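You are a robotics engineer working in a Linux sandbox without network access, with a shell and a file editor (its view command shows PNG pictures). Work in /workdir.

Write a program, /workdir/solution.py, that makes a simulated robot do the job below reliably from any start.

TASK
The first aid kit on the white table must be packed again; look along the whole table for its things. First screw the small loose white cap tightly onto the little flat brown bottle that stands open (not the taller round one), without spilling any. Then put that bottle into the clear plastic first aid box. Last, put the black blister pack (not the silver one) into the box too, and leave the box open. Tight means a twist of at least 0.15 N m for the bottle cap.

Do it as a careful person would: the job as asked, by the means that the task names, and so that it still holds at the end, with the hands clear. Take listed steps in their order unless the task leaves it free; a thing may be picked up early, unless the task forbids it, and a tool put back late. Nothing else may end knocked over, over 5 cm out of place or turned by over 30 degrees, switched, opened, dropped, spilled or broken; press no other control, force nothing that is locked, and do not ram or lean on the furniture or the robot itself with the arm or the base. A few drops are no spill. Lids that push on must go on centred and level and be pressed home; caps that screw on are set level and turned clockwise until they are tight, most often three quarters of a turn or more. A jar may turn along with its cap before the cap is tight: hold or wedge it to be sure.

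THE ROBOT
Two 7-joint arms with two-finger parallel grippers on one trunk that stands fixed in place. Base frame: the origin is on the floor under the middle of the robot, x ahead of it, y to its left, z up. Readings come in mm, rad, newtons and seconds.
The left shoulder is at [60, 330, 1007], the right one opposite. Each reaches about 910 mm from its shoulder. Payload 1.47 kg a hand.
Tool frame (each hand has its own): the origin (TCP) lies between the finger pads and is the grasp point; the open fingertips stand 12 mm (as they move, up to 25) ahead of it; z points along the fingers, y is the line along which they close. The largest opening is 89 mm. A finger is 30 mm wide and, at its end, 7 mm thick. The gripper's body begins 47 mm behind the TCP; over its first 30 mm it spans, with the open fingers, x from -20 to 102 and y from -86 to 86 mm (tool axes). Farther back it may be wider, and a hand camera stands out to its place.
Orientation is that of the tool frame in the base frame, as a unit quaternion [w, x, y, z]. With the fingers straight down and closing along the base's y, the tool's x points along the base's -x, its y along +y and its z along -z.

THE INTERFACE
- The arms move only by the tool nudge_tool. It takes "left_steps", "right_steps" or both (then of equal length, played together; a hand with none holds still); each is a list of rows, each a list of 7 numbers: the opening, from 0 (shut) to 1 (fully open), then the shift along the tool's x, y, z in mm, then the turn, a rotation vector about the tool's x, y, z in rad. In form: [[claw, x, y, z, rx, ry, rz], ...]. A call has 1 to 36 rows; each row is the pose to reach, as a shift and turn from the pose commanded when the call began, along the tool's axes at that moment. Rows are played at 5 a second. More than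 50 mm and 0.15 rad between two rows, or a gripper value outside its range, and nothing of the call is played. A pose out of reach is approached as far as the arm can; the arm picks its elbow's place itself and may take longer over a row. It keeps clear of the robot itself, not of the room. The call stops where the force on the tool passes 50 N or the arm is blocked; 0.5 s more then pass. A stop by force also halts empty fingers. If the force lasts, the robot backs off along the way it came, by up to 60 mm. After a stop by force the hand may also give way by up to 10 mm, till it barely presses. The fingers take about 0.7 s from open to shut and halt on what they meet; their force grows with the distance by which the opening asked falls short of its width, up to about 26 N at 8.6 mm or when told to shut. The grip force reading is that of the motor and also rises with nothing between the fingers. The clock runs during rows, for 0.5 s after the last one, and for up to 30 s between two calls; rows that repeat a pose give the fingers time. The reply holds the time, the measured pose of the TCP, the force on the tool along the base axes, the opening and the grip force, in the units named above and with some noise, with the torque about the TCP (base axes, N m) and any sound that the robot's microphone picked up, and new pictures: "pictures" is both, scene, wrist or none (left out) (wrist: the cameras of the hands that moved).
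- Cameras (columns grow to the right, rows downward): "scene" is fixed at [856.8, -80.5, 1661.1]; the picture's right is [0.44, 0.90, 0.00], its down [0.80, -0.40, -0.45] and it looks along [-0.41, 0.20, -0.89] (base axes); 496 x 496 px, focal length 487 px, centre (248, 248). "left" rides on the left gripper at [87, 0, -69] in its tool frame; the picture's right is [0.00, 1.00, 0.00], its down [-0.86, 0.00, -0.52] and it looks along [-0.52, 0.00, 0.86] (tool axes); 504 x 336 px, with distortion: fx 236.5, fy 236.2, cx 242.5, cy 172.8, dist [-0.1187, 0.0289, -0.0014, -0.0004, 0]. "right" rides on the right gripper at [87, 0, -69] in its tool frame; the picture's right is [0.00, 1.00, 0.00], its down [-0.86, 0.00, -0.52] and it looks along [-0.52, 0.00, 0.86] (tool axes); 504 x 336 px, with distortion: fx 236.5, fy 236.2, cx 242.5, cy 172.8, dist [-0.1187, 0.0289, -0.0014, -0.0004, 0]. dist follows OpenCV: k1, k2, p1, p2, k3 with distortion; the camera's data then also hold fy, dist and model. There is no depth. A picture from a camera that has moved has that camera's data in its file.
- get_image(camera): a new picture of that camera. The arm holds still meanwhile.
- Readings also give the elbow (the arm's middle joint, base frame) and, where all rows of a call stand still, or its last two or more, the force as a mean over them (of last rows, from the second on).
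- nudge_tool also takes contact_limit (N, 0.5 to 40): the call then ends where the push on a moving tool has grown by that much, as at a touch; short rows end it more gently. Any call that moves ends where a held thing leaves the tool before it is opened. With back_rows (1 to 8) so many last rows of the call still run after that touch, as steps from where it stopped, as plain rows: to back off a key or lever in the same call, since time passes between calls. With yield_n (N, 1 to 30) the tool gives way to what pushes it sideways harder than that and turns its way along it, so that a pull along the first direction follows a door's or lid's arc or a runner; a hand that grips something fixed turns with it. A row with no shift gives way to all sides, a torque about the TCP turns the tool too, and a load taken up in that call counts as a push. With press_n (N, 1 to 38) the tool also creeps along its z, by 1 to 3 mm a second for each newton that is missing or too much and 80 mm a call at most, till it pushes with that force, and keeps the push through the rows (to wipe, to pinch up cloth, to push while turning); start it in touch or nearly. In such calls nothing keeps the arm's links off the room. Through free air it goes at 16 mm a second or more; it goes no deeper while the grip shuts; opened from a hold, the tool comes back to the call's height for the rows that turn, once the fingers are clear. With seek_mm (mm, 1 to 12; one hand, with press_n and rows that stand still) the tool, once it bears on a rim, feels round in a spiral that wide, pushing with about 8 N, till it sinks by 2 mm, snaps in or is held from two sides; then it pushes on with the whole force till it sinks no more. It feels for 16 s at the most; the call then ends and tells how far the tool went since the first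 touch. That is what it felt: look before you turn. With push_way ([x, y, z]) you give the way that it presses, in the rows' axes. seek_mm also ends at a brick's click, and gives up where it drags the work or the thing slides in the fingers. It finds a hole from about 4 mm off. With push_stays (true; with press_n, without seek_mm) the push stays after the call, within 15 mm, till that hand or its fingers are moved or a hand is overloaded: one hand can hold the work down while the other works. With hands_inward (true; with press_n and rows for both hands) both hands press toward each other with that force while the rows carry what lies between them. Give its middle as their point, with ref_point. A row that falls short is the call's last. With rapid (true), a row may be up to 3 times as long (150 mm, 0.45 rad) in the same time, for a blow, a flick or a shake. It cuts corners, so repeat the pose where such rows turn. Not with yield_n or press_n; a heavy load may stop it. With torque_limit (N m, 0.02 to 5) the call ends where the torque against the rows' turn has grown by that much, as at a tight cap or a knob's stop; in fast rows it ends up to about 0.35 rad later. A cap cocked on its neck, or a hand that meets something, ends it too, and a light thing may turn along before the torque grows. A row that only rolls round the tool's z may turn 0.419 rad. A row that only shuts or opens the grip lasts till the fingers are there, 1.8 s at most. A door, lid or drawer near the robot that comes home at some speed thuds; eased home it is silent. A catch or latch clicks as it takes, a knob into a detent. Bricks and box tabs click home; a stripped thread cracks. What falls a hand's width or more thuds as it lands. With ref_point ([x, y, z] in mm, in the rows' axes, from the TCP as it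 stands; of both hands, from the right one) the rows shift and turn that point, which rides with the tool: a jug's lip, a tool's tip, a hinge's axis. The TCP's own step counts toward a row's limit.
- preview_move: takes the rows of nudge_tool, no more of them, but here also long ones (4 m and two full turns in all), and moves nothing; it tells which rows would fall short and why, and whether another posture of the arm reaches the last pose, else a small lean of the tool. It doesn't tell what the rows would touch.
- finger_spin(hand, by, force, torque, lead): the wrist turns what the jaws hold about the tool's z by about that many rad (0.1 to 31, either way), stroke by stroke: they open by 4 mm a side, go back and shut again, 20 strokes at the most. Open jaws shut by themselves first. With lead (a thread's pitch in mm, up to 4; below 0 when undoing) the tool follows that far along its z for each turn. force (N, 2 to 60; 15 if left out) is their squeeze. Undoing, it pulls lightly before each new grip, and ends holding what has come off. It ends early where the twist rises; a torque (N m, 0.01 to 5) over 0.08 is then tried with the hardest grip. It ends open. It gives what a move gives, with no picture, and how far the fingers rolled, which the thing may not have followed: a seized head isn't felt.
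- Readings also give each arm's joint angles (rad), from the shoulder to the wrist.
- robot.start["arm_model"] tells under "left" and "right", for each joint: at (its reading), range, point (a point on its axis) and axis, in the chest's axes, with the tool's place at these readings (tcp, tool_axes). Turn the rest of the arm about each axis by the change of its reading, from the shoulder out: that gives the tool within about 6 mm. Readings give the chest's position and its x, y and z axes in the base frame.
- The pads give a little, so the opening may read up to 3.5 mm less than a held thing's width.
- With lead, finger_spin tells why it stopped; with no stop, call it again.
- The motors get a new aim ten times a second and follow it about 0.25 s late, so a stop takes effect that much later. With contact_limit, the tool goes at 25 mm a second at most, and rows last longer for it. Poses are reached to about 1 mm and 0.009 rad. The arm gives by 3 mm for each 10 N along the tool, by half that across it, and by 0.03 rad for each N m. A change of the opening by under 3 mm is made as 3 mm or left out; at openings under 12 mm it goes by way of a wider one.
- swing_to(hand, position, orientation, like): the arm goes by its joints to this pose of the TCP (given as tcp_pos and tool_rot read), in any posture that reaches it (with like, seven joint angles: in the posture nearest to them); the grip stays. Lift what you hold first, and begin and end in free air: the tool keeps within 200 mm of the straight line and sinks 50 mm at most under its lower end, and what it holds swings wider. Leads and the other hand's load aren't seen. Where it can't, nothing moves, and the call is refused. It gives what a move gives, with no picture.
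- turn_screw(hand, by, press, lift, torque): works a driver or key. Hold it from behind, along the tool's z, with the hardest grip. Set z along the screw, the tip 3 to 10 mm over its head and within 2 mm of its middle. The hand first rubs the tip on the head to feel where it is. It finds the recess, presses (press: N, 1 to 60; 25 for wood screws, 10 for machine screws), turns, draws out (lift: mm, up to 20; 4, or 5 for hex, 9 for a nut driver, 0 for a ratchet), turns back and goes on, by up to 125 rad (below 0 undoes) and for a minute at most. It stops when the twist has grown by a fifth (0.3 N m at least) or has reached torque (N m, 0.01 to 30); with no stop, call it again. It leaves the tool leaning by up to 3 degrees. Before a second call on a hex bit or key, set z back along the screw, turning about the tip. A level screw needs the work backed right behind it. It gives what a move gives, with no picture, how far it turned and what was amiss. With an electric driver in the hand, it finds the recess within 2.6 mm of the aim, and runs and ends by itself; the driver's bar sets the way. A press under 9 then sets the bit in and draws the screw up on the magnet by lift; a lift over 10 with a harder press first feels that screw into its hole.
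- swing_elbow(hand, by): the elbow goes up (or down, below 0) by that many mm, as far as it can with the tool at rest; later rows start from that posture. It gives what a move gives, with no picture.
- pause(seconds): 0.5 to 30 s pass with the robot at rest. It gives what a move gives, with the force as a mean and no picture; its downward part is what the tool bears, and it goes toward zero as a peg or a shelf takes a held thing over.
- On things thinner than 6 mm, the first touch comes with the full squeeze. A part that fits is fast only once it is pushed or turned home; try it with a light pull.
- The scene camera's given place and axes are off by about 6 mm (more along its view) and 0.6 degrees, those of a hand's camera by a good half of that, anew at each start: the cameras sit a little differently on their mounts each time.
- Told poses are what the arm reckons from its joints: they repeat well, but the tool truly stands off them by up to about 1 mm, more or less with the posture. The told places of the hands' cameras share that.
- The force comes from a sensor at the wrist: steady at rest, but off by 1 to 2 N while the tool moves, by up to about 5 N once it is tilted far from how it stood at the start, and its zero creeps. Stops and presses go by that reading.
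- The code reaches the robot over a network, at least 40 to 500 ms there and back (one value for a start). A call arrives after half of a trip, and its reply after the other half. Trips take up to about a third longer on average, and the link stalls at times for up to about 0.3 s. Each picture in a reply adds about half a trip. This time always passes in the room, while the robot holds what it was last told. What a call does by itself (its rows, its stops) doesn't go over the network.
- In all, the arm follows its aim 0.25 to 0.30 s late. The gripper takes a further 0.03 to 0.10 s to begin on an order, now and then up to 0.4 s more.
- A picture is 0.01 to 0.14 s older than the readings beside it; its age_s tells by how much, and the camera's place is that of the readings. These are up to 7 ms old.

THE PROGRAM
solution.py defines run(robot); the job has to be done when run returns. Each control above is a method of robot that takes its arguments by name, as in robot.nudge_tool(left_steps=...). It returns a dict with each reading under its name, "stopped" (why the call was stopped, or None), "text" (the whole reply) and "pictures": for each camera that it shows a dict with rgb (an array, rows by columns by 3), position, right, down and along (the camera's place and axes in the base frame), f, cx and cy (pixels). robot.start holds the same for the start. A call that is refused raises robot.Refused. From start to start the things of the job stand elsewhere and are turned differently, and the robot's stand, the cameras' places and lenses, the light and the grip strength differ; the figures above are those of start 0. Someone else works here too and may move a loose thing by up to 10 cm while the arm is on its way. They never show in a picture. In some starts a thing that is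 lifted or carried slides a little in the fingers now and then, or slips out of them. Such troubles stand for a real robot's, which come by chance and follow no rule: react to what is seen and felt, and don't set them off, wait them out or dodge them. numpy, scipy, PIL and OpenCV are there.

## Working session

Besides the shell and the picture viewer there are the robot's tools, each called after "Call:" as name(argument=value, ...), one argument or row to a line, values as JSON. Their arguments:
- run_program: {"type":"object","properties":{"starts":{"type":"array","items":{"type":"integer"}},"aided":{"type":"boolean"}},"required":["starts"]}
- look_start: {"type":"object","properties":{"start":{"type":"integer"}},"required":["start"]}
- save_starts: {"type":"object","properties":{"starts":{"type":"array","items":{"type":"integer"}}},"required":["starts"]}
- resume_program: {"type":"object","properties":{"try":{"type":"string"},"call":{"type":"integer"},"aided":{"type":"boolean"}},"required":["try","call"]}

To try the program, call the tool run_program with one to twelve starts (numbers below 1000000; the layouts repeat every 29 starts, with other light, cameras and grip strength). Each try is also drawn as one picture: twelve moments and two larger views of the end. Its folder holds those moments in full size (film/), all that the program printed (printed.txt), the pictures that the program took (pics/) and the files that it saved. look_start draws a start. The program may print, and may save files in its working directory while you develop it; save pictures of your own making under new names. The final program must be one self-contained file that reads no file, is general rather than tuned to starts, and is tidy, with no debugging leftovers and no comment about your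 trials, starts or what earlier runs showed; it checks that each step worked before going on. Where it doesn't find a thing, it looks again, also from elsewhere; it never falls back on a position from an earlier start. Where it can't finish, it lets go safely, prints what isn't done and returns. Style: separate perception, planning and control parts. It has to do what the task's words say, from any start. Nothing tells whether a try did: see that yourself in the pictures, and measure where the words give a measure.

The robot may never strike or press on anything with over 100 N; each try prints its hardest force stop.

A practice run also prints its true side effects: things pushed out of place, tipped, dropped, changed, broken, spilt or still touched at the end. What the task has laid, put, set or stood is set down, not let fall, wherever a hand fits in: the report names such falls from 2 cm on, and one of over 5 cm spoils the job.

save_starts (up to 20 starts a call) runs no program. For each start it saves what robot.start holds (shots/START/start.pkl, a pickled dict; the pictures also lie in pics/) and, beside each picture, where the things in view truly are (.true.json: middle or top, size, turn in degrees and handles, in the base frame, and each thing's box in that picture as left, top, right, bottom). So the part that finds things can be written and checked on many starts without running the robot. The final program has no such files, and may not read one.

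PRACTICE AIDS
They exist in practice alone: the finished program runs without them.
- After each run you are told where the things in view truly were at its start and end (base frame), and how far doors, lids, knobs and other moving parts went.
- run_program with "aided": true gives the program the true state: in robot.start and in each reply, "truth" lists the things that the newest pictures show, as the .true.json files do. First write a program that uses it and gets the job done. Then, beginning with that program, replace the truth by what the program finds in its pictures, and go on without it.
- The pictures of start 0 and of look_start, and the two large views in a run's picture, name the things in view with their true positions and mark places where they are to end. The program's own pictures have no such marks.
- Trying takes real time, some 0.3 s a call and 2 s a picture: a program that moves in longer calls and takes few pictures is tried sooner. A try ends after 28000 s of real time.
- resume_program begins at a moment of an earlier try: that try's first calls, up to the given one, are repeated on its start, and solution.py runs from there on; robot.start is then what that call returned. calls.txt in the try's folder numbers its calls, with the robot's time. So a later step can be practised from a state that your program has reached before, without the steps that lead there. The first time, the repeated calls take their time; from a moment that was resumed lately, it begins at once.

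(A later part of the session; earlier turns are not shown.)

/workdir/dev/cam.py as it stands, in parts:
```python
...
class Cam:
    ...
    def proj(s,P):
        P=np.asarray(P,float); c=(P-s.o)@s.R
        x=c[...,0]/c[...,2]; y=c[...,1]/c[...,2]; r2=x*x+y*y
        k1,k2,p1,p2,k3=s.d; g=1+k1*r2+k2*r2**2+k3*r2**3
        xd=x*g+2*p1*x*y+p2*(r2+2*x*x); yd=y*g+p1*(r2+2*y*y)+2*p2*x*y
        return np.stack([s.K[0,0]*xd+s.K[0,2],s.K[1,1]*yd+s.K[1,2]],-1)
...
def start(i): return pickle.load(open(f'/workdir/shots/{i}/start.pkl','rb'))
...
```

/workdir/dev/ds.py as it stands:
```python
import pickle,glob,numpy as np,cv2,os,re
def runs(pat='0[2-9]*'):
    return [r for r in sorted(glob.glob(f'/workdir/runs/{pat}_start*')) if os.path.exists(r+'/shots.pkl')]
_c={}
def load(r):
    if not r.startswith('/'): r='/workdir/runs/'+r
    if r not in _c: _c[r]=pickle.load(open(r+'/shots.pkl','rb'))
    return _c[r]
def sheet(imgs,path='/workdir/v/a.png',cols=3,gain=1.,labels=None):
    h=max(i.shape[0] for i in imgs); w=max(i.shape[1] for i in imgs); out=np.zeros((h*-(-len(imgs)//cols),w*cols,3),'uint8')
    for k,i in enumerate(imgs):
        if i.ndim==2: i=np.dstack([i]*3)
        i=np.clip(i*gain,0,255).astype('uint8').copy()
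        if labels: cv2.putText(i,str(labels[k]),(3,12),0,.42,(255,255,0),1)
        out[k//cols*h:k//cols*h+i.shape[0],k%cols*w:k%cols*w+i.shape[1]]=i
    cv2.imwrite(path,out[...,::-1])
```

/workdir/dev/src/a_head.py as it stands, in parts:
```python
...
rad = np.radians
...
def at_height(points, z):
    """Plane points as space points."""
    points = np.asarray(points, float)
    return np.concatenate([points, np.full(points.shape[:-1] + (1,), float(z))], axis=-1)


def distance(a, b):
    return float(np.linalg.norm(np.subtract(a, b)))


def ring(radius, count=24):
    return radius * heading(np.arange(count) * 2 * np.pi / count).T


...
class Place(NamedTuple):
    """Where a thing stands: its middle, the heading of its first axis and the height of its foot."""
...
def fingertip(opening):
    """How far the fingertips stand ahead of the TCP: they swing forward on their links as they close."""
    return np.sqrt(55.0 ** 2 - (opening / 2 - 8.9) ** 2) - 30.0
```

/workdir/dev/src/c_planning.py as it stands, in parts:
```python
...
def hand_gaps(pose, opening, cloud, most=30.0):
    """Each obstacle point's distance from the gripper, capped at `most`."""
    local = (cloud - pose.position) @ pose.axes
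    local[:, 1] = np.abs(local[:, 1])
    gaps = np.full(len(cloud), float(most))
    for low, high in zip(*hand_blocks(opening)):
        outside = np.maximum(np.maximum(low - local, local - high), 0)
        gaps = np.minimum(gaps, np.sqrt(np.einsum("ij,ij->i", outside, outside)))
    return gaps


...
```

View /workdir/v/a.png

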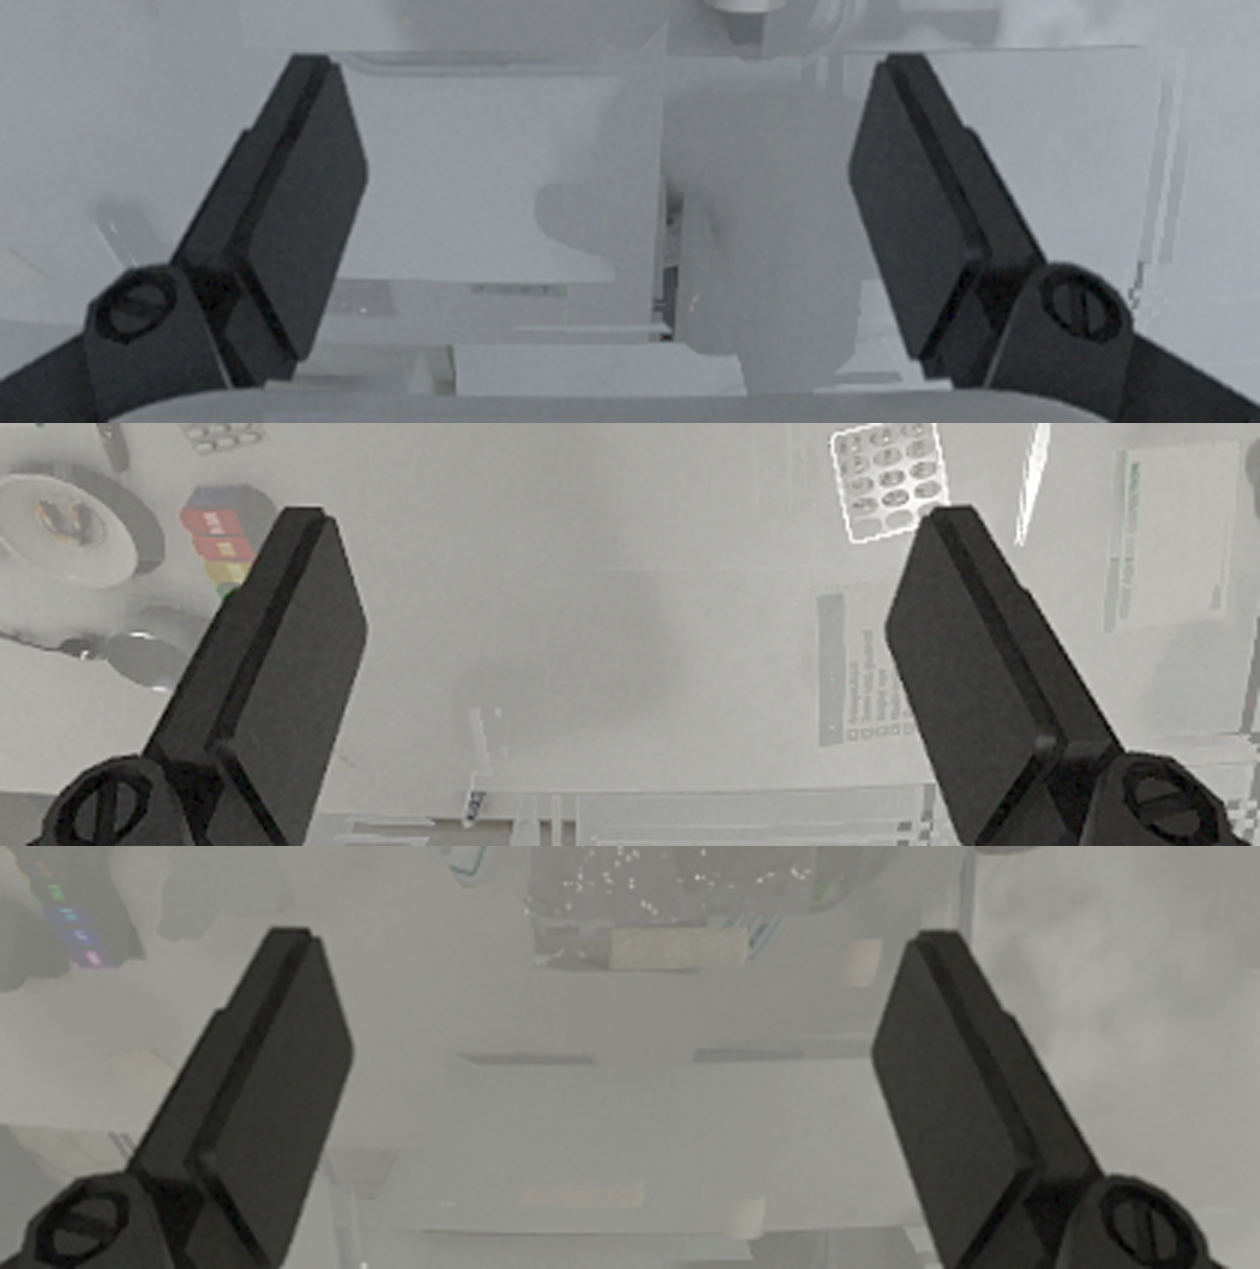

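```bash
mkdir -p /workdir/dev/p && cd /workdir/dev && cat > p/fing.py <<'E'
import sys; sys.path.insert(0,'/workdir/dev')
exec(open('/workdir/dev/src/a_head.py').read())
import ds
from cam import Cam,start
def toolcam(pic,pos,rot):
    A=Rotation.from_quat(np.roll(rot,-1)).as_matrix(); c=Cam(pic)
    c.o=(c.o-pos)@A; c.R=A.T@c.R; return c
def corr(c,d):
    import copy; e=copy.copy(c); e.o=c.o+c.R@d[:3]; e.R=c.R@Rotation.from_rotvec(d[3:]).as_matrix(); return e
def model(w,k):
    g=w/2; t=fingertip(w)
    E=[((15,1.5,k[0]),(15,5.5,k[0]),4),((12,0,k[1]),(-12,0,k[1]),10),((-15+k[2],0,-4),(-15+k[2],0,-26),10),((15,k[3],-3),(15,k[3]+k[5],-12),6),((15,k[4],-18),(15,k[4]+k[6],-27),6)]
    P=[];T=[];S=[]
    for s in(-1,1):
        for j,(a,b,n) in enumerate(E):
            a=np.array(a,float);b=np.array(b,float)
            if j==0: a,b=b,a
            if j>=3: a,b=b,a
            p=(np.linspace(a,b,n)+(0,g,t))*(1,s,1); P.append(p); T.append(np.tile((b-a)*(1,s,1)/np.linalg.norm(b-a),(n,1))); S+=[s]*n
    return np.vstack(P),np.vstack(T),np.array(S)
def samp(im,uv): return cv2.remap(im,uv[...,0].astype('f'),uv[...,1].astype('f'),cv2.INTER_LINEAR,borderMode=cv2.BORDER_REPLICATE)
def targets(im,c,w,k,reach):
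    P,T,S=model(w,k); p=c.proj(P); t=c.proj(P+T)-p; t/=np.linalg.norm(t,axis=1,keepdims=True); n=np.c_[-t[:,1],t[:,0]]*S[:,None]
    st=np.arange(-reach-1,reach+1.01,.25); pr=samp(im,p[:,None]+st[None,:,None]*n[:,None]); r=pr[:,8:]-pr[:,:-8]
    r=np.clip(r,0,None); r=np.where(r>.6*r.max(1,keepdims=True),r,0)+1e-9; off=(r*st[4:-4]).sum(1)/r.sum(1)
    return p+off[:,None]*n,n,r.max(1)
SIG=np.array([2.2]*3+[.0037]*3)
def fit(im,c,w,k,reaches=(12,6,3,2)):
    d=np.zeros(6)
    for reach in reaches:
        q,n,s=targets(im,corr(c,d),w,k,reach); P=model(w,k)[0]
        f=lambda d:np.r_[((corr(c,d).proj(P)-q)*n).sum(1)/.5,d/SIG]
        d=optimize.least_squares(f,d,loss='soft_l1',x_scale=SIG).x
    return d,q,n,f(d)[:-6]*.5
D=[];seen=set()
for r in ds.runs():
    d=ds.load(r); st=r.split('start')[1]
    if st in seen: continue
    seen.add(st)
    for side in('left','right'):
        S=[s for s in d['shots'] if s['cam']==side and s['gripper_width']>88][:2]
        im=np.max([s['pic']['rgb'].mean(2) for s in S]+[d['start']['pictures'][side]['rgb'].mean(2)],0).astype('f')
        D.append((r[-11:]+side[0],im,toolcam(S[0]['pic'],S[0]['tcp_pos'],S[0]['tool_rot']),S[0]['gripper_width']))
for i in range(40):
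    if str(i) in seen: continue
    s=start(i)
    for side in('left','right'):
        D.append((f'{i}{side[0]}',s['pictures'][side]['rgb'].mean(2).astype('f'),toolcam(s['pictures'][side],s[side+'_tcp_pos'],s[side+'_tool_rot']),s[side+'_gripper_width']))
if __name__=='__main__':
    k=np.array([0,0,0,7,9,0,0.])
    for it in range(5):
        R=[fit(im,c,w,k) for _,im,c,w in D]
        good=[i for i,r in enumerate(R) if np.median(np.abs(r[3]))<.6 or it<1]
        m=np.median([R[i][0] for i in good],0)
        def f(k): return np.concatenate([((corr(D[i][2],R[i][0]-m).proj(model(D[i][3],k)[0])-R[i][1])*R[i][2]).sum(1) for i in good])
        k=optimize.least_squares(f,k,loss='soft_l1',f_scale=.3).x
        print(len(good),m.round(4),k.round(2),np.median(np.abs(f(k))).round(2))
    print(np.std([R[i][0] for i in good],0).round(4))
    for (nm,im,c,w),r in list(zip(D,R))[:28:3]: print(nm,c.o.round(1),r[0][:3].round(1),np.degrees(r[0][3:]).round(2),np.abs(r[3]).mean().round(2))
    print(np.median([r[3] for r in R],0).round(1))
    ims=[]
    for (nm,im,c,w),r in list(zip(D,R))[:3]:
        o=cv2.resize(np.dstack([im]*3)[195:336,40:460]*1.5,None,fx=3,fy=3,interpolation=cv2.INTER_CUBIC).clip(0,255).astype('uint8')
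        for p in corr(c,r[0]).proj(model(w,k)[0]): cv2.circle(o,tuple(np.round((p-(40,195))*3+1).astype(int).tolist()),1,(255,0,0),-1)
        ims.append(o)
    ds.sheet(ims,cols=1)
E
time python3 p/fing.py
```

```text
80 [ 3.1720e-01 -1.6727e+00  2.2443e+00 -1.6400e-02  6.0000e-04  2.0000e-04] [-0.64 -1.23  1.29  8.03  9.09  0.06  0.01] 0.7
80 [ 4.528e-01 -9.940e-02  4.670e-01 -1.000e-04  1.200e-03 -3.000e-04] [-0.86 -1.77  1.59  8.25  9.2   0.12  0.07] 1.13
79 [ 5.023e-01  1.231e-01 -4.345e-01  6.000e-04  1.000e-03 -2.000e-04] [-0.62 -1.43  1.55  8.25  9.05  0.06  0.17] 1.18
80 [ 4.796e-01 -1.880e-02  6.760e-02  1.200e-03  1.100e-03 -2.000e-04] [-0.8  -1.78  1.58  8.3   9.08  0.05  0.18] 1.16
79 [ 5.080e-01  5.430e-02 -3.997e-01  1.400e-03  1.000e-03 -3.000e-04] [-0.83 -1.6   1.41  8.17  8.96  0.09  0.2 ] 1.21
[1.6395e+00 1.9538e+00 3.8889e+00 3.2000e-03 7.9000e-03 1.0600e-02]
/021_start0l [ 87.1   0.2 -69.6] [-2.  -2.3  5. ] [ 0.09 -0.21 -0.07] 0.16
/021_start4r [ 86.6  -0.  -69.2] [1.  1.1 0.9] [ 0.    0.1  -0.05] 0.2
022_start10l [ 86.9   0.2 -70.1] [ 0.   0.9 -1.3] [0.06 0.14 0.04] 0.15
022_start16r [ 87.    0.7 -69.2] [-2.2 -0.3  0.6] [ 0.16 -0.52 -0.2 ] 0.18
022_start20l [ 86.7  -0.  -70.3] [-1.5  1.8  1.8] [-0.2  -0.12 -0.1 ] 0.15
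022_start21r [ 86.5   0.2 -69.2] [ 0.4 -0.4 -2.7] [ 0.1  -0.06 -0.36] 0.17
022_start28l [ 86.8  -0.5 -69.8] [-0.3 -2.1  1.3] [0.2  0.06 0.1 ] 0.16
/022_start3r [ 87.    0.2 -69.2] [ 3.8 -2.7 -5.1] [ 0.24  0.25 -0.11] 0.27
/022_start8l [ 86.6   0.3 -70.5] [ 1.6 -0.3  0.9] [-0.    0.96  0.08] 0.23
/022_start9r [ 87.    0.9 -69.3] [ 0.5 -1.2 -3.5] [ 0.24  0.03 -0.02] 0.21
[-0.2 -0.1 -0.1  1.4 -0.1 -0.  -0.  -0.  -0.  -0.  -0.  -0.  -0.   0.3
  0.1  0.   0.   0.   0.   0.   0.   0.   0.  -0.   0.1  0.1  0.1  0.1
  0.1  0.1  0.1  0.  -0.  -0.1 -0.1  0.1 -0.1 -0.1 -0.1  1.3 -0.1 -0.
 -0.  -0.  -0.  -0.  -0.  -0.  -0.   0.3  0.1 -0.   0.   0.  -0.  -0.
 -0.  -0.  -0.1 -0.1  0.2  0.2  0.1  0.1  0.   0.  -0.1 -0.1 -0.2 -0.2
 -0.3 -0. ]
real	0m14.503s
user	0m16.194s
sys	0m0.702s
```

```bash
cd /workdir/dev && cat > src/b_perception.py <<'E'
# ======================================================================================================
# Perception
# ======================================================================================================

def sample(image, pixels):
    """An image's values at any array of pixel positions."""
    flat = np.reshape(pixels, (-1, 2))
    values = ndimage.map_coordinates(image, flat.T[::-1], order=1, mode="nearest")
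    return values.reshape(np.shape(pixels)[:-1])


class Camera(NamedTuple):
    origin: np.ndarray
    axes: np.ndarray        # columns: the picture's right, its down, and the line of sight
    lens: np.ndarray        # fx, fy, cx, cy
    distortion: np.ndarray

    @classmethod
    def of(cls, picture):
        axes = Rotation.from_matrix(np.array([picture["right"], picture["down"], picture["along"]]).T).as_matrix()
        lens = np.array([picture["f"], picture.get("fy", picture["f"]), picture["cx"], picture["cy"]])
        return cls(np.array(picture["position"], float), axes, lens, np.array(picture.get("dist", np.zeros(5)), float))

    def corrected(self, error):
        """The camera shifted along and turned about its own axes."""
        return self._replace(origin=self.origin + self.axes @ error[:3], axes=self.axes @ cv2.Rodrigues(error[3:])[0])

    def seen_from(self, position, axes):
        return self._replace(origin=(self.origin - position) @ axes, axes=axes.T @ self.axes)

    def project(self, points):
        local = (np.asarray(points, float) - self.origin) @ self.axes
        x, y = np.moveaxis(np.clip(local[..., :2] / np.maximum(local[..., 2:], 1.0), -3, 3), -1, 0)
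        k1, k2, p1, p2, k3 = self.distortion
        r2 = np.minimum(x * x + y * y, 2.5)
        gain = 1 + r2 * (k1 + r2 * (k2 + r2 * k3)) + 2 * (p1 * y + p2 * x)
        return np.stack([x * gain + p2 * r2, y * gain + p1 * r2], axis=-1) * self.lens[:2] + self.lens[2:]

    def at_level(self, pixels, z):
        """Where the rays through some pixels meet a level plane."""
        flat = ((np.reshape(pixels, (-1, 1, 2)) - self.lens[2:]) / self.lens[:2])
        rays = at_height(cv2.undistortPoints(flat, np.eye(3), self.distortion)[:, 0], 1.0) @ self.axes.T
        return (self.origin + rays * (z - self.origin[2]) / np.minimum(rays[:, 2:], -0.02))[:, :2]


def normals_of(tangents):
    """The unit normals that point out of an outline with these tangents."""
    return tangents[:, ::-1] * (1, -1) / np.maximum(np.linalg.norm(tangents, axis=1, keepdims=True), 1e-9)


def steepest_fall(image, pixels, normals, reach):
    """For each point of an outline: how far out along its normal an image falls most steeply, and by how much."""
    steps = np.arange(-reach - 1, reach + 1.01, 0.25)
    profile = sample(image, pixels[:, None] + steps[:, None] * normals[:, None])
    falls = profile[:, :-8] - profile[:, 8:]
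    best = falls.argmax(axis=1)[:, None]
    strongest = np.take_along_axis(falls, best, 1)
    weights = np.clip(falls - 0.6 * strongest, 1e-9, None) * (np.abs(np.arange(falls.shape[1]) - best) <= 6)
    return weights @ steps[4:-4] / weights.sum(axis=1), strongest[:, 0]


# ---- the hand cameras' mounts ----

# The edges that outline a finger in its hand's camera, from the inner side of its tip (tool axes).
FINGER_EDGES = [((15, 9.2, -27), (15, 9.1, -18)), ((15, 8.3, -12), (15, 8.2, -3)), ((15, 5.8, -0.75), (15, 2.4, -0.75)),
                ((10, 0, -1.6), (-11, 0, -1.6)), ((-13.5, 0, -4), (-13.5, 0, -26))]
MOUNT_SPREAD = np.array([1.8, 1.8, 3.6, 0.0035, 0.0035, 0.0035])


def mount_error(camera, darkness, opening):
    """How a hand's camera (given in the tool frame) is off its told place, from where it sees its own fingers."""
    finger = np.vstack([np.linspace(a, b, 8) for a, b in FINGER_EDGES]) + (0, opening / 2, fingertip(opening))
    ways = np.repeat([np.subtract(b, a) / distance(a, b) for a, b in FINGER_EDGES], 8, axis=0)
    points, ways = np.vstack([finger, finger * (1, -1, 1)]), np.vstack([-ways, ways * (1, -1, 1)])
    error = np.zeros(6)
    for reach in (12, 6, 3, 2):
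        pixels = camera.corrected(error).project(points)
        normals = -normals_of(camera.corrected(error).project(points + ways) - pixels)
        targets = pixels + normals * steepest_fall(darkness, pixels, normals, reach)[0][:, None]

        def misfit(guess):
            return np.r_[np.sum((camera.corrected(guess).project(points) - targets) * normals, axis=1) / 0.4,
                         guess / MOUNT_SPREAD]

        error = optimize.least_squares(misfit, error, loss="soft_l1", x_scale=MOUNT_SPREAD).x
    return error, float(np.median(np.abs(misfit(error)[:-6]))) * 0.4
E
cat > p/h.py <<'E'
import sys,os; sys.path.insert(0,'/workdir/dev')
for _f in('a_head','b_perception','c_planning'): exec(compile(open(f'/workdir/dev/src/{_f}.py').read(),_f+'.py','exec'))
import ds
def rot(q): return Rotation.from_quat(np.roll(q,-1)).as_matrix()
_e={}
def errors(r):
    if r not in _e:
        d=ds.load(r); _e[r]={}
        for side in('left','right'):
            S=[s for s in d['shots'] if s['cam']==side and s['gripper_width']>88][:2]
            im=-np.max([s['pic']['rgb'].mean(2) for s in S]+[d['start']['pictures'][side]['rgb'].mean(2)],0)
            _e[r][side]=mount_error(Camera.of(S[0]['pic']).seen_from(S[0]['tcp_pos'],rot(S[0]['tool_rot'])),im,S[0]['gripper_width'])
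    return _e[r]
def camera(r,s): return Camera.of(s['pic']).corrected(errors(r)[s['cam']][0])
TN={'bottle':'antiseptic bottle','cap':'bottle cap','pack':'blister pack','box':'first aid box'}
def tr(s,kind):
    for t in s['truth'] or []:
        if t['name']==TN[kind] and (kind!='pack' or t['centre'][1]>-150): return t
def uniq():
    seen={}
    for r in ds.runs(): seen[r.split('start')[1]]=r
    return list(seen.values())
def crop(img,uv,half,out=128):
    M=np.array([[out/2/half,0,out/2-uv[0]*out/2/half],[0,out/2/half,out/2-uv[1]*out/2/half]])
    return cv2.warpAffine(img,M,(out,out),flags=cv2.INTER_CUBIC)
def norm(rgb):
    return np.clip(rgb/np.percentile(rgb,80)*170,0,255).astype('uint8')
E
cat > p/t1.py <<'E'
from h import *
for r in uniq(): print(r[-11:],[(e[:3].round(1).tolist(),round(q,2)) for e,q in errors(r).values()])
ims=[];lab=[]
for r in uniq()[:12]:
    d=ds.load(r); n=0
    S=[s for s in d['shots'] if s['cam']!='scene' and tr(s,'bottle')]
    for s in [S[int(k)] for k in np.linspace(0,len(S)-1,6)]:
        t=tr(s,'bottle'); c=camera(r,s); uv=c.project(t['centre']); h=236*60/distance(t['centre'],c.origin)
        rgb=s['pic']['rgb'].astype('f'); w=rgb/np.median(rgb/(rgb.mean(2,keepdims=True)+1),axis=(0,1))
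        w=cv2.GaussianBlur(w,(0,0),.7); b=(w[...,0]-w[...,1])/(w.sum(2)/3+.05*np.median(w))
        ims+=[crop(norm(rgb),uv,h,124),crop(np.clip(b*300,0,255).astype('uint8'),uv,h,124)]; lab+=[r[-2:]+' '+str(s['n']),'']
ds.sheet(ims,cols=12,labels=lab)
E
cd p; python3 t1.py
```

```text
/021_start0 [([0.7, -1.0, -1.1], 0.68), ([-9.7, 0.3, -5.8], 0.96)]
/026_start4 [([1.8, -0.0, -13.5], 1.05), ([4.6, 1.7, -0.5], 0.99)]
/027_start1 [([-2.4, 4.8, -5.9], 0.87), ([1.7, 1.9, -7.3], 0.5)]
022_start10 [([-0.3, 2.3, -2.3], 0.75), ([7.3, 0.7, -2.2], 1.05)]
022_start16 [([-0.6, 1.6, -7.7], 0.89), ([9.5, -0.8, -2.7], 0.84)]
/028_start2 [([-3.1, -0.5, -13.3], 0.52), ([8.4, 0.2, -4.3], 0.71)]
022_start20 [([1.6, 1.7, -11.4], 0.91), ([3.8, -0.9, -2.3], 0.76)]
028_start21 [([14.6, -0.4, -7.9], 0.72), ([-1.4, 2.9, -8.7], 1.14)]
022_start23 [([5.8, 0.2, 0.3], 0.85), ([4.7, 4.4, -3.2], 0.86)]
022_start28 [([3.2, 2.1, -7.9], 1.31), ([-0.8, 4.1, -8.6], 0.95)]
/027_start3 [([15.2, 5.7, -5.1], 0.91), ([-0.7, -0.5, -0.1], 0.82)]
/028_start5 [([0.3, -0.1, -4.4], 0.77), ([-2.7, -1.5, -0.8], 0.57)]
/022_start8 [([-3.0, 0.5, -4.8], 1.0), ([-21.6, 3.1, 3.1], 1.26)]
/028_start9 [([-1.4, -1.3, -1.3], 0.56), ([0.2, 0.5, -7.1], 0.64)]
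```

View /workdir/v/a.png

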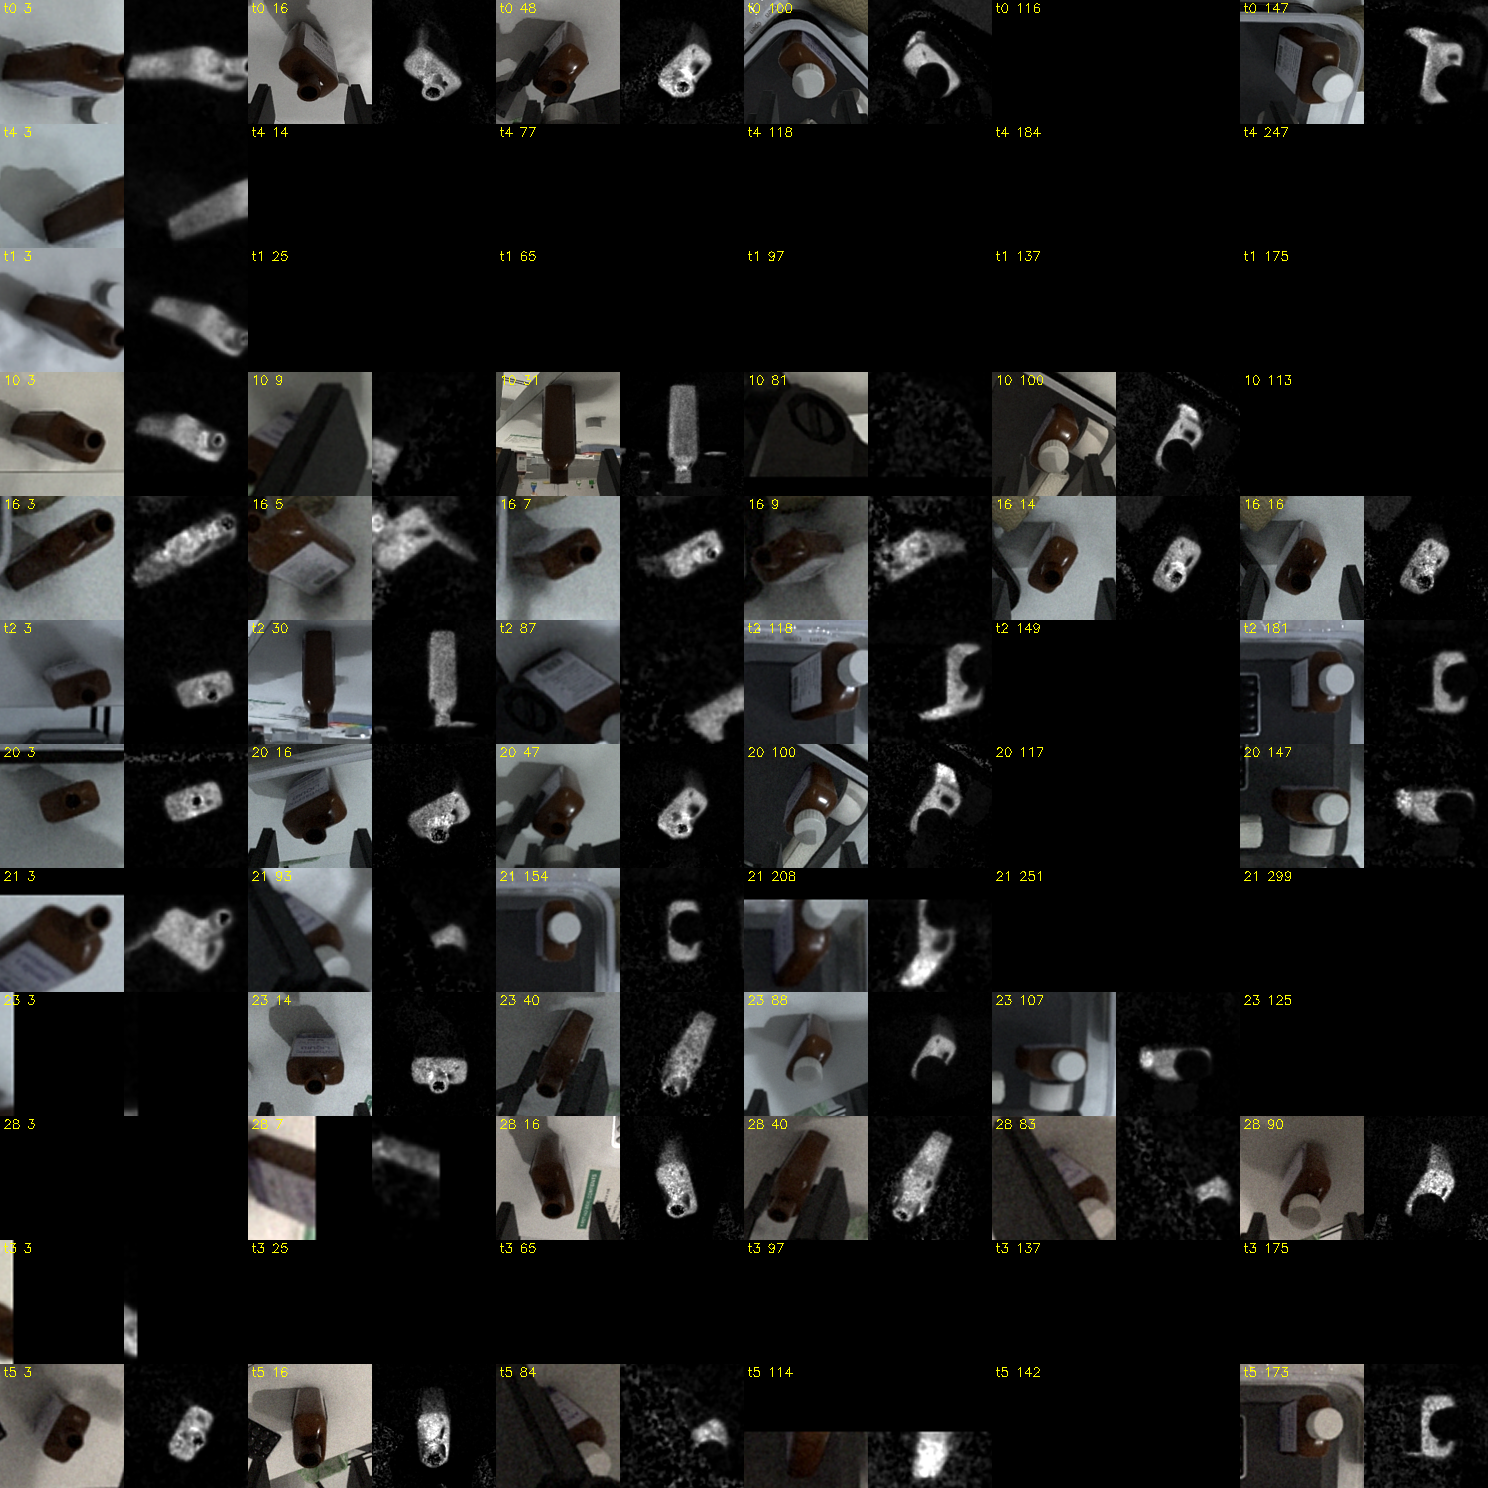

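```bash
cd /workdir/dev && sed -i 's/normals = -normals_of(camera/normals = normals_of(camera/' src/b_perception.py && cat > p/t1.py <<'E'
from h import *
for r in uniq(): print(r[-11:],[(e[:3].round(1).tolist(),round(q,2)) for e,q in errors(r).values()])
ims=[];lab=[]
# rectified views of the bottle's faces
def rect(r,s,plane):
    t=tr(s,'bottle'); c=camera(r,s); pl=Place(np.array(t['centre'][:2]),rad(t['yaw']),t['foot_top_z'][0])
    U,H=np.meshgrid(np.arange(-35,35,.25),np.arange(100,-8,-.25)); sg=np.sign(pl.local(c.origin))
    L={'face':np.stack([U,U*0+14*sg[1]],-1),'mid':np.stack([U,U*0],-1),'side':np.stack([U*0+21*sg[0],U],-1),'across':np.stack([U*0,U],-1)}[plane]
    P=pl.points(L); P[...,2]+=H; uv=c.project(P).astype('f')
    o=cv2.remap(norm(s['pic']['rgb']),uv[...,0],uv[...,1],cv2.INTER_CUBIC); o=(255*(o/255.)**.7).astype('uint8')
    for h in range(0,100,10): o[int((100-h)*4),::6]=(255,255,0)
    for u in range(-30,31,10): o[::6,int((u+35)*4)]=(0,255,255)
    return o
C=[]
for r in ds.runs():
    for s in ds.load(r)['shots']:
        t=s['cam']!='scene' and tr(s,'bottle')
        if t:
            c=camera(r,s); uv=c.project(t['centre']); pl=Place(np.array(t['centre'][:2]),rad(t['yaw'])); l=pl.local(c.origin); D=distance(t['centre'],c.origin)
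            if 40<uv[0]<460 and 30<uv[1]<190 and t['tilt']<2: C.append((abs(l[1])/D/D,abs(l[0])/D/D,r,s))
for key,planes in((0,('face','mid')),(1,('side','across'))):
    seen=set()
    for c in sorted(C,key=lambda c:-c[key]):
        if c[2] in seen: continue
        seen.add(c[2])
        for p in planes: ims.append(rect(c[2],c[3],p)); lab.append(c[2][-7:]+f" {c[3]['n']} "+p)
        if len(seen)==3: break
ds.sheet(ims,cols=6,labels=lab)
E
cd p; python3 t1.py
```

```text
/021_start0 [([-1.8, -2.4, 5.2], 0.1), ([1.9, 1.0, 2.4], 0.13)]
/026_start4 [([1.1, 1.3, -1.2], 0.06), ([0.3, 1.1, 0.7], 0.11)]
/027_start1 [([1.1, -1.5, -3.3], 0.09), ([2.0, 1.6, -6.5], 0.08)]
022_start10 [([-0.2, 0.8, -1.2], 0.07), ([2.3, -0.1, -7.4], 0.08)]
022_start16 [([-0.2, 0.9, 1.2], 0.08), ([-2.0, -0.4, 0.8], 0.08)]
/028_start2 [([0.3, 1.1, -11.0], 0.09), ([-1.9, -1.6, 1.3], 0.11)]
022_start20 [([-1.5, 1.1, 2.3], 0.08), ([-1.2, 0.6, -1.0], 0.17)]
028_start21 [([-1.0, -1.5, 1.6], 0.11), ([0.4, -0.4, -2.6], 0.09)]
022_start23 [([1.2, 1.3, -4.8], 0.19), ([0.8, 0.1, -7.2], 0.1)]
022_start28 [([-0.2, -2.2, 1.5], 0.08), ([2.6, 2.1, 3.0], 0.19)]
/027_start3 [([0.6, -1.9, 4.4], 0.11), ([3.5, -2.4, -5.1], 0.1)]
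/028_start5 [([0.6, -3.2, 0.9], 0.08), ([-1.8, -2.3, 1.1], 0.12)]
/022_start8 [([1.2, -0.4, 1.0], 0.16), ([-0.3, -1.0, 3.4], 0.08)]
/028_start9 [([-1.0, -2.6, 1.8], 0.09), ([0.5, -1.0, -3.6], 0.09)]
```

View /workdir/v/a.png

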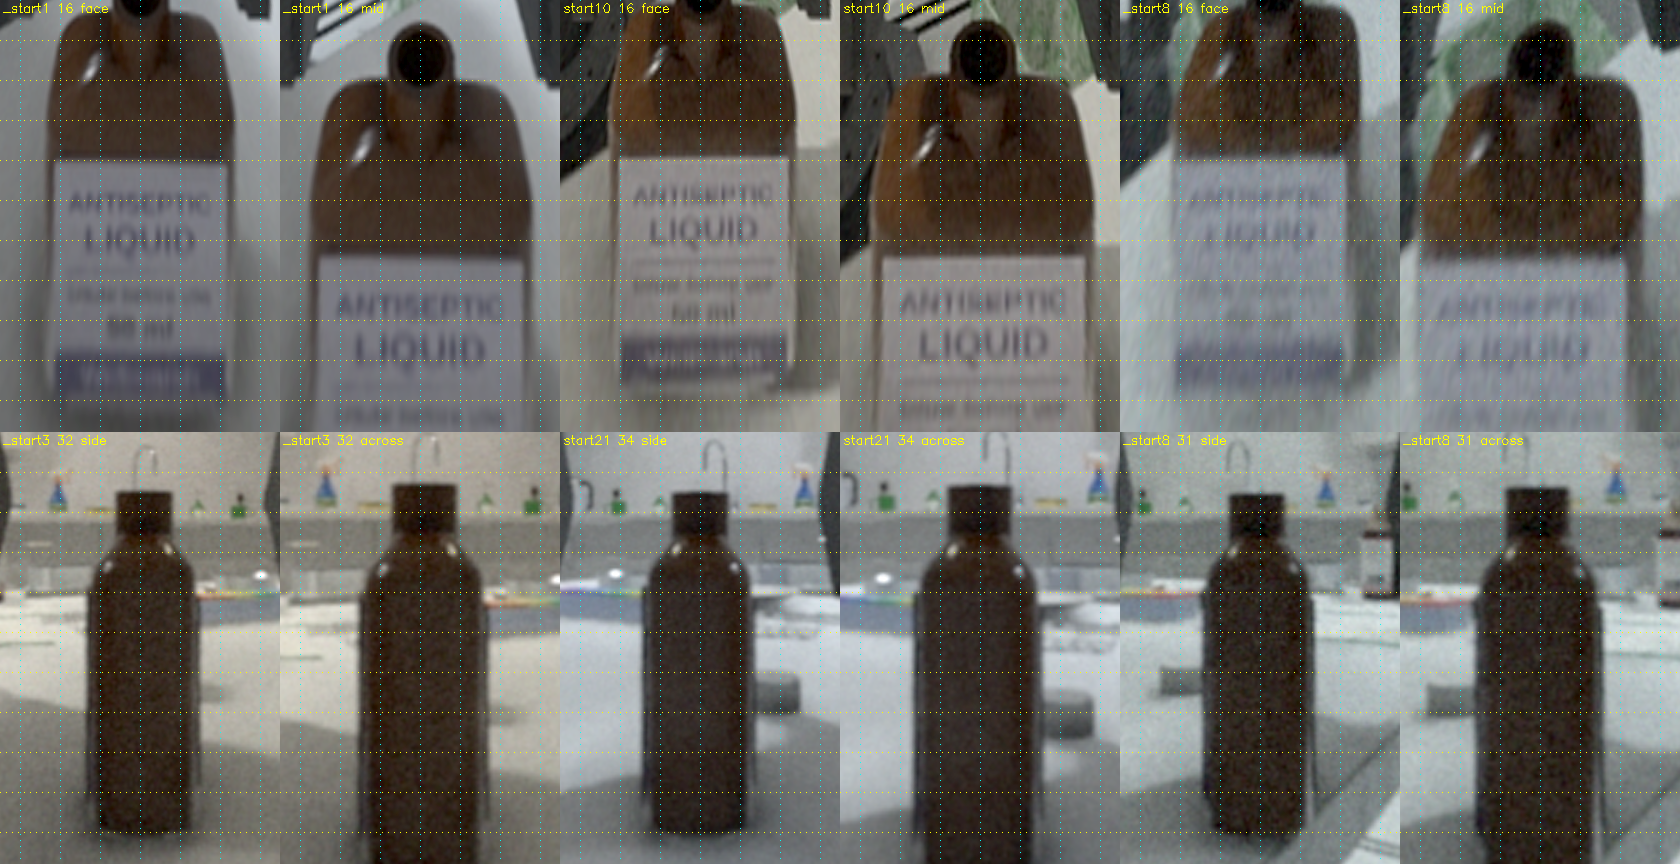

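```bash
cd /workdir/dev && cat > p/t2.py <<'E'
from h import *
ims=[];lab=[]
for r in uniq():
    d=ds.load(r); row=[]
    for s in d['shots']:
        t=s['cam']!='scene' and tr(s,'cap')
        if not t or t['centre'][2]>745: continue
        c=camera(r,s); uv=c.project(t['centre']); D=distance(t['centre'],c.origin)
        if 10<uv[0]<494 and 10<uv[1]<300 and ('survey' in s['tag'] or s['cam']=='right'):
            im=crop(s['pic']['rgb'],uv,236*30/D,108).astype('f'); row.append((np.clip((im/np.median(im)-1)*170+135,0,255).astype('uint8'),f"{r.split('start')[1]} {s['n']} {D:.0f}"))
    row=row[:7]+[(np.zeros((108,108,3),'uint8'),'')]*(7-len(row))
    for a,b in row: ims.append(a);lab.append(b)
ds.sheet(ims,cols=14,labels=lab)
print(tr(ds.load('028_start2')['shots'][2],'cap'))
E
cd p; python3 t2.py
```

```text
{'name': 'bottle cap', 'centre': [610.0, -110.0, 737.0], 'size': [23.0, 23.0, 14.0], 'yaw': 0.0, 'tilt': 0, 'foot_top_z': [730.0, 744.0]}
```

View /workdir/v/a.png

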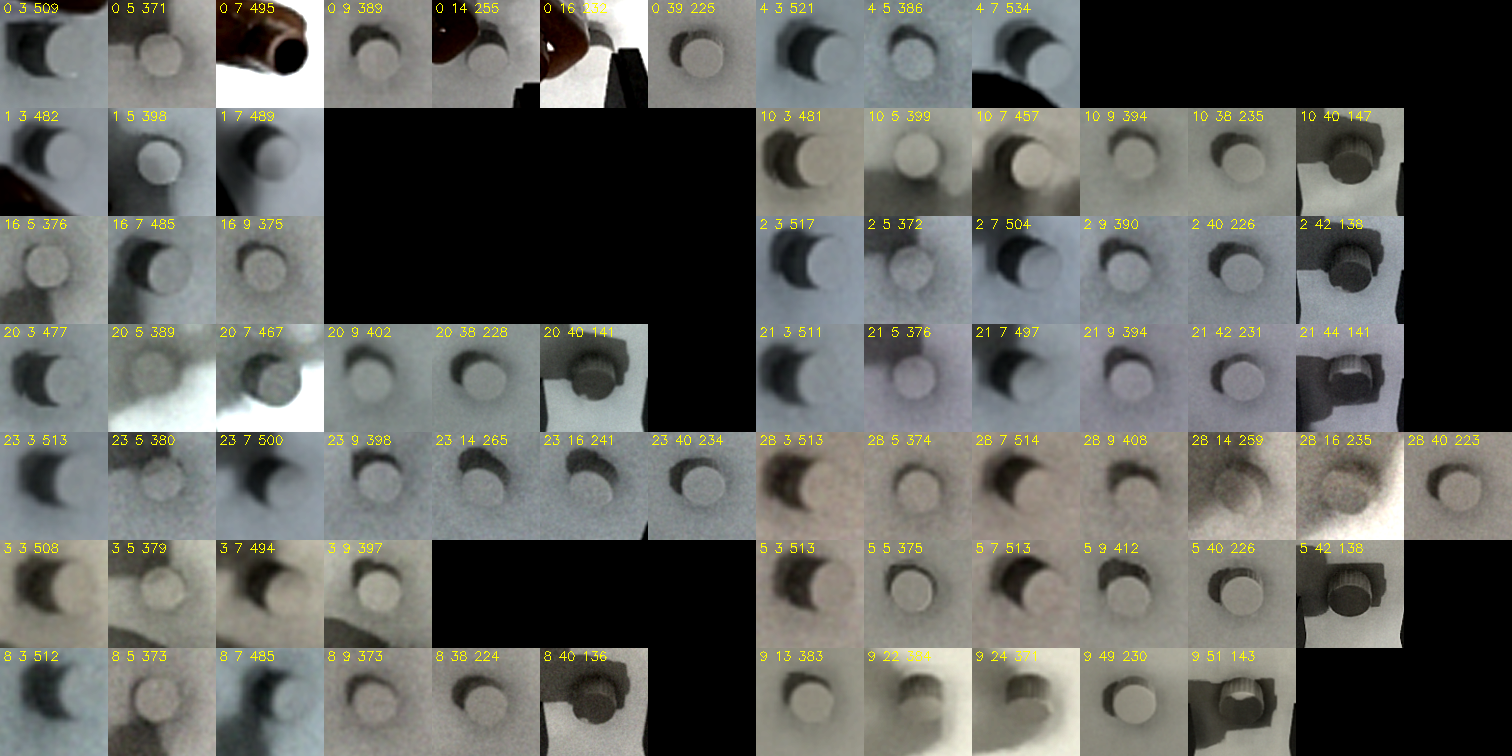

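```bash
cd /workdir/dev && cat > p/t3.py <<'E'
from h import *
ims=[];lab=[]
for r in ds.runs():
    d=ds.load(r)
    for s in d['shots']:
        if 'seat_cap' in s['tag'] and tr(s,'bottle') and len(ims)<12 and r[-11:].strip('/')[:3] not in('026','027'):
            t=tr(s,'bottle'); c=camera(r,s); P=np.r_[t['centre'][:2],817]; uv=c.project(P)
            im=norm(s['pic']['rgb']); im=(255*(im/255.)**.6).astype('uint8'); o=crop(im,uv,60,360)
            for p in c.project(Place(P[:2]).points(ring(8.3,12),87)): cv2.circle(o,tuple(np.round((p-uv)*3+180).astype(int).tolist()),1,(0,255,0),-1)
            ims.append(o); lab.append(r[-11:]+f" {s['n']} {np.round(np.array(tr(s,'cap')['centre'])-s['tcp_pos'],1)}")
ds.sheet(ims,cols=4,labels=lab)
E
cd p; python3 t3.py
```

```text
(no output)
```

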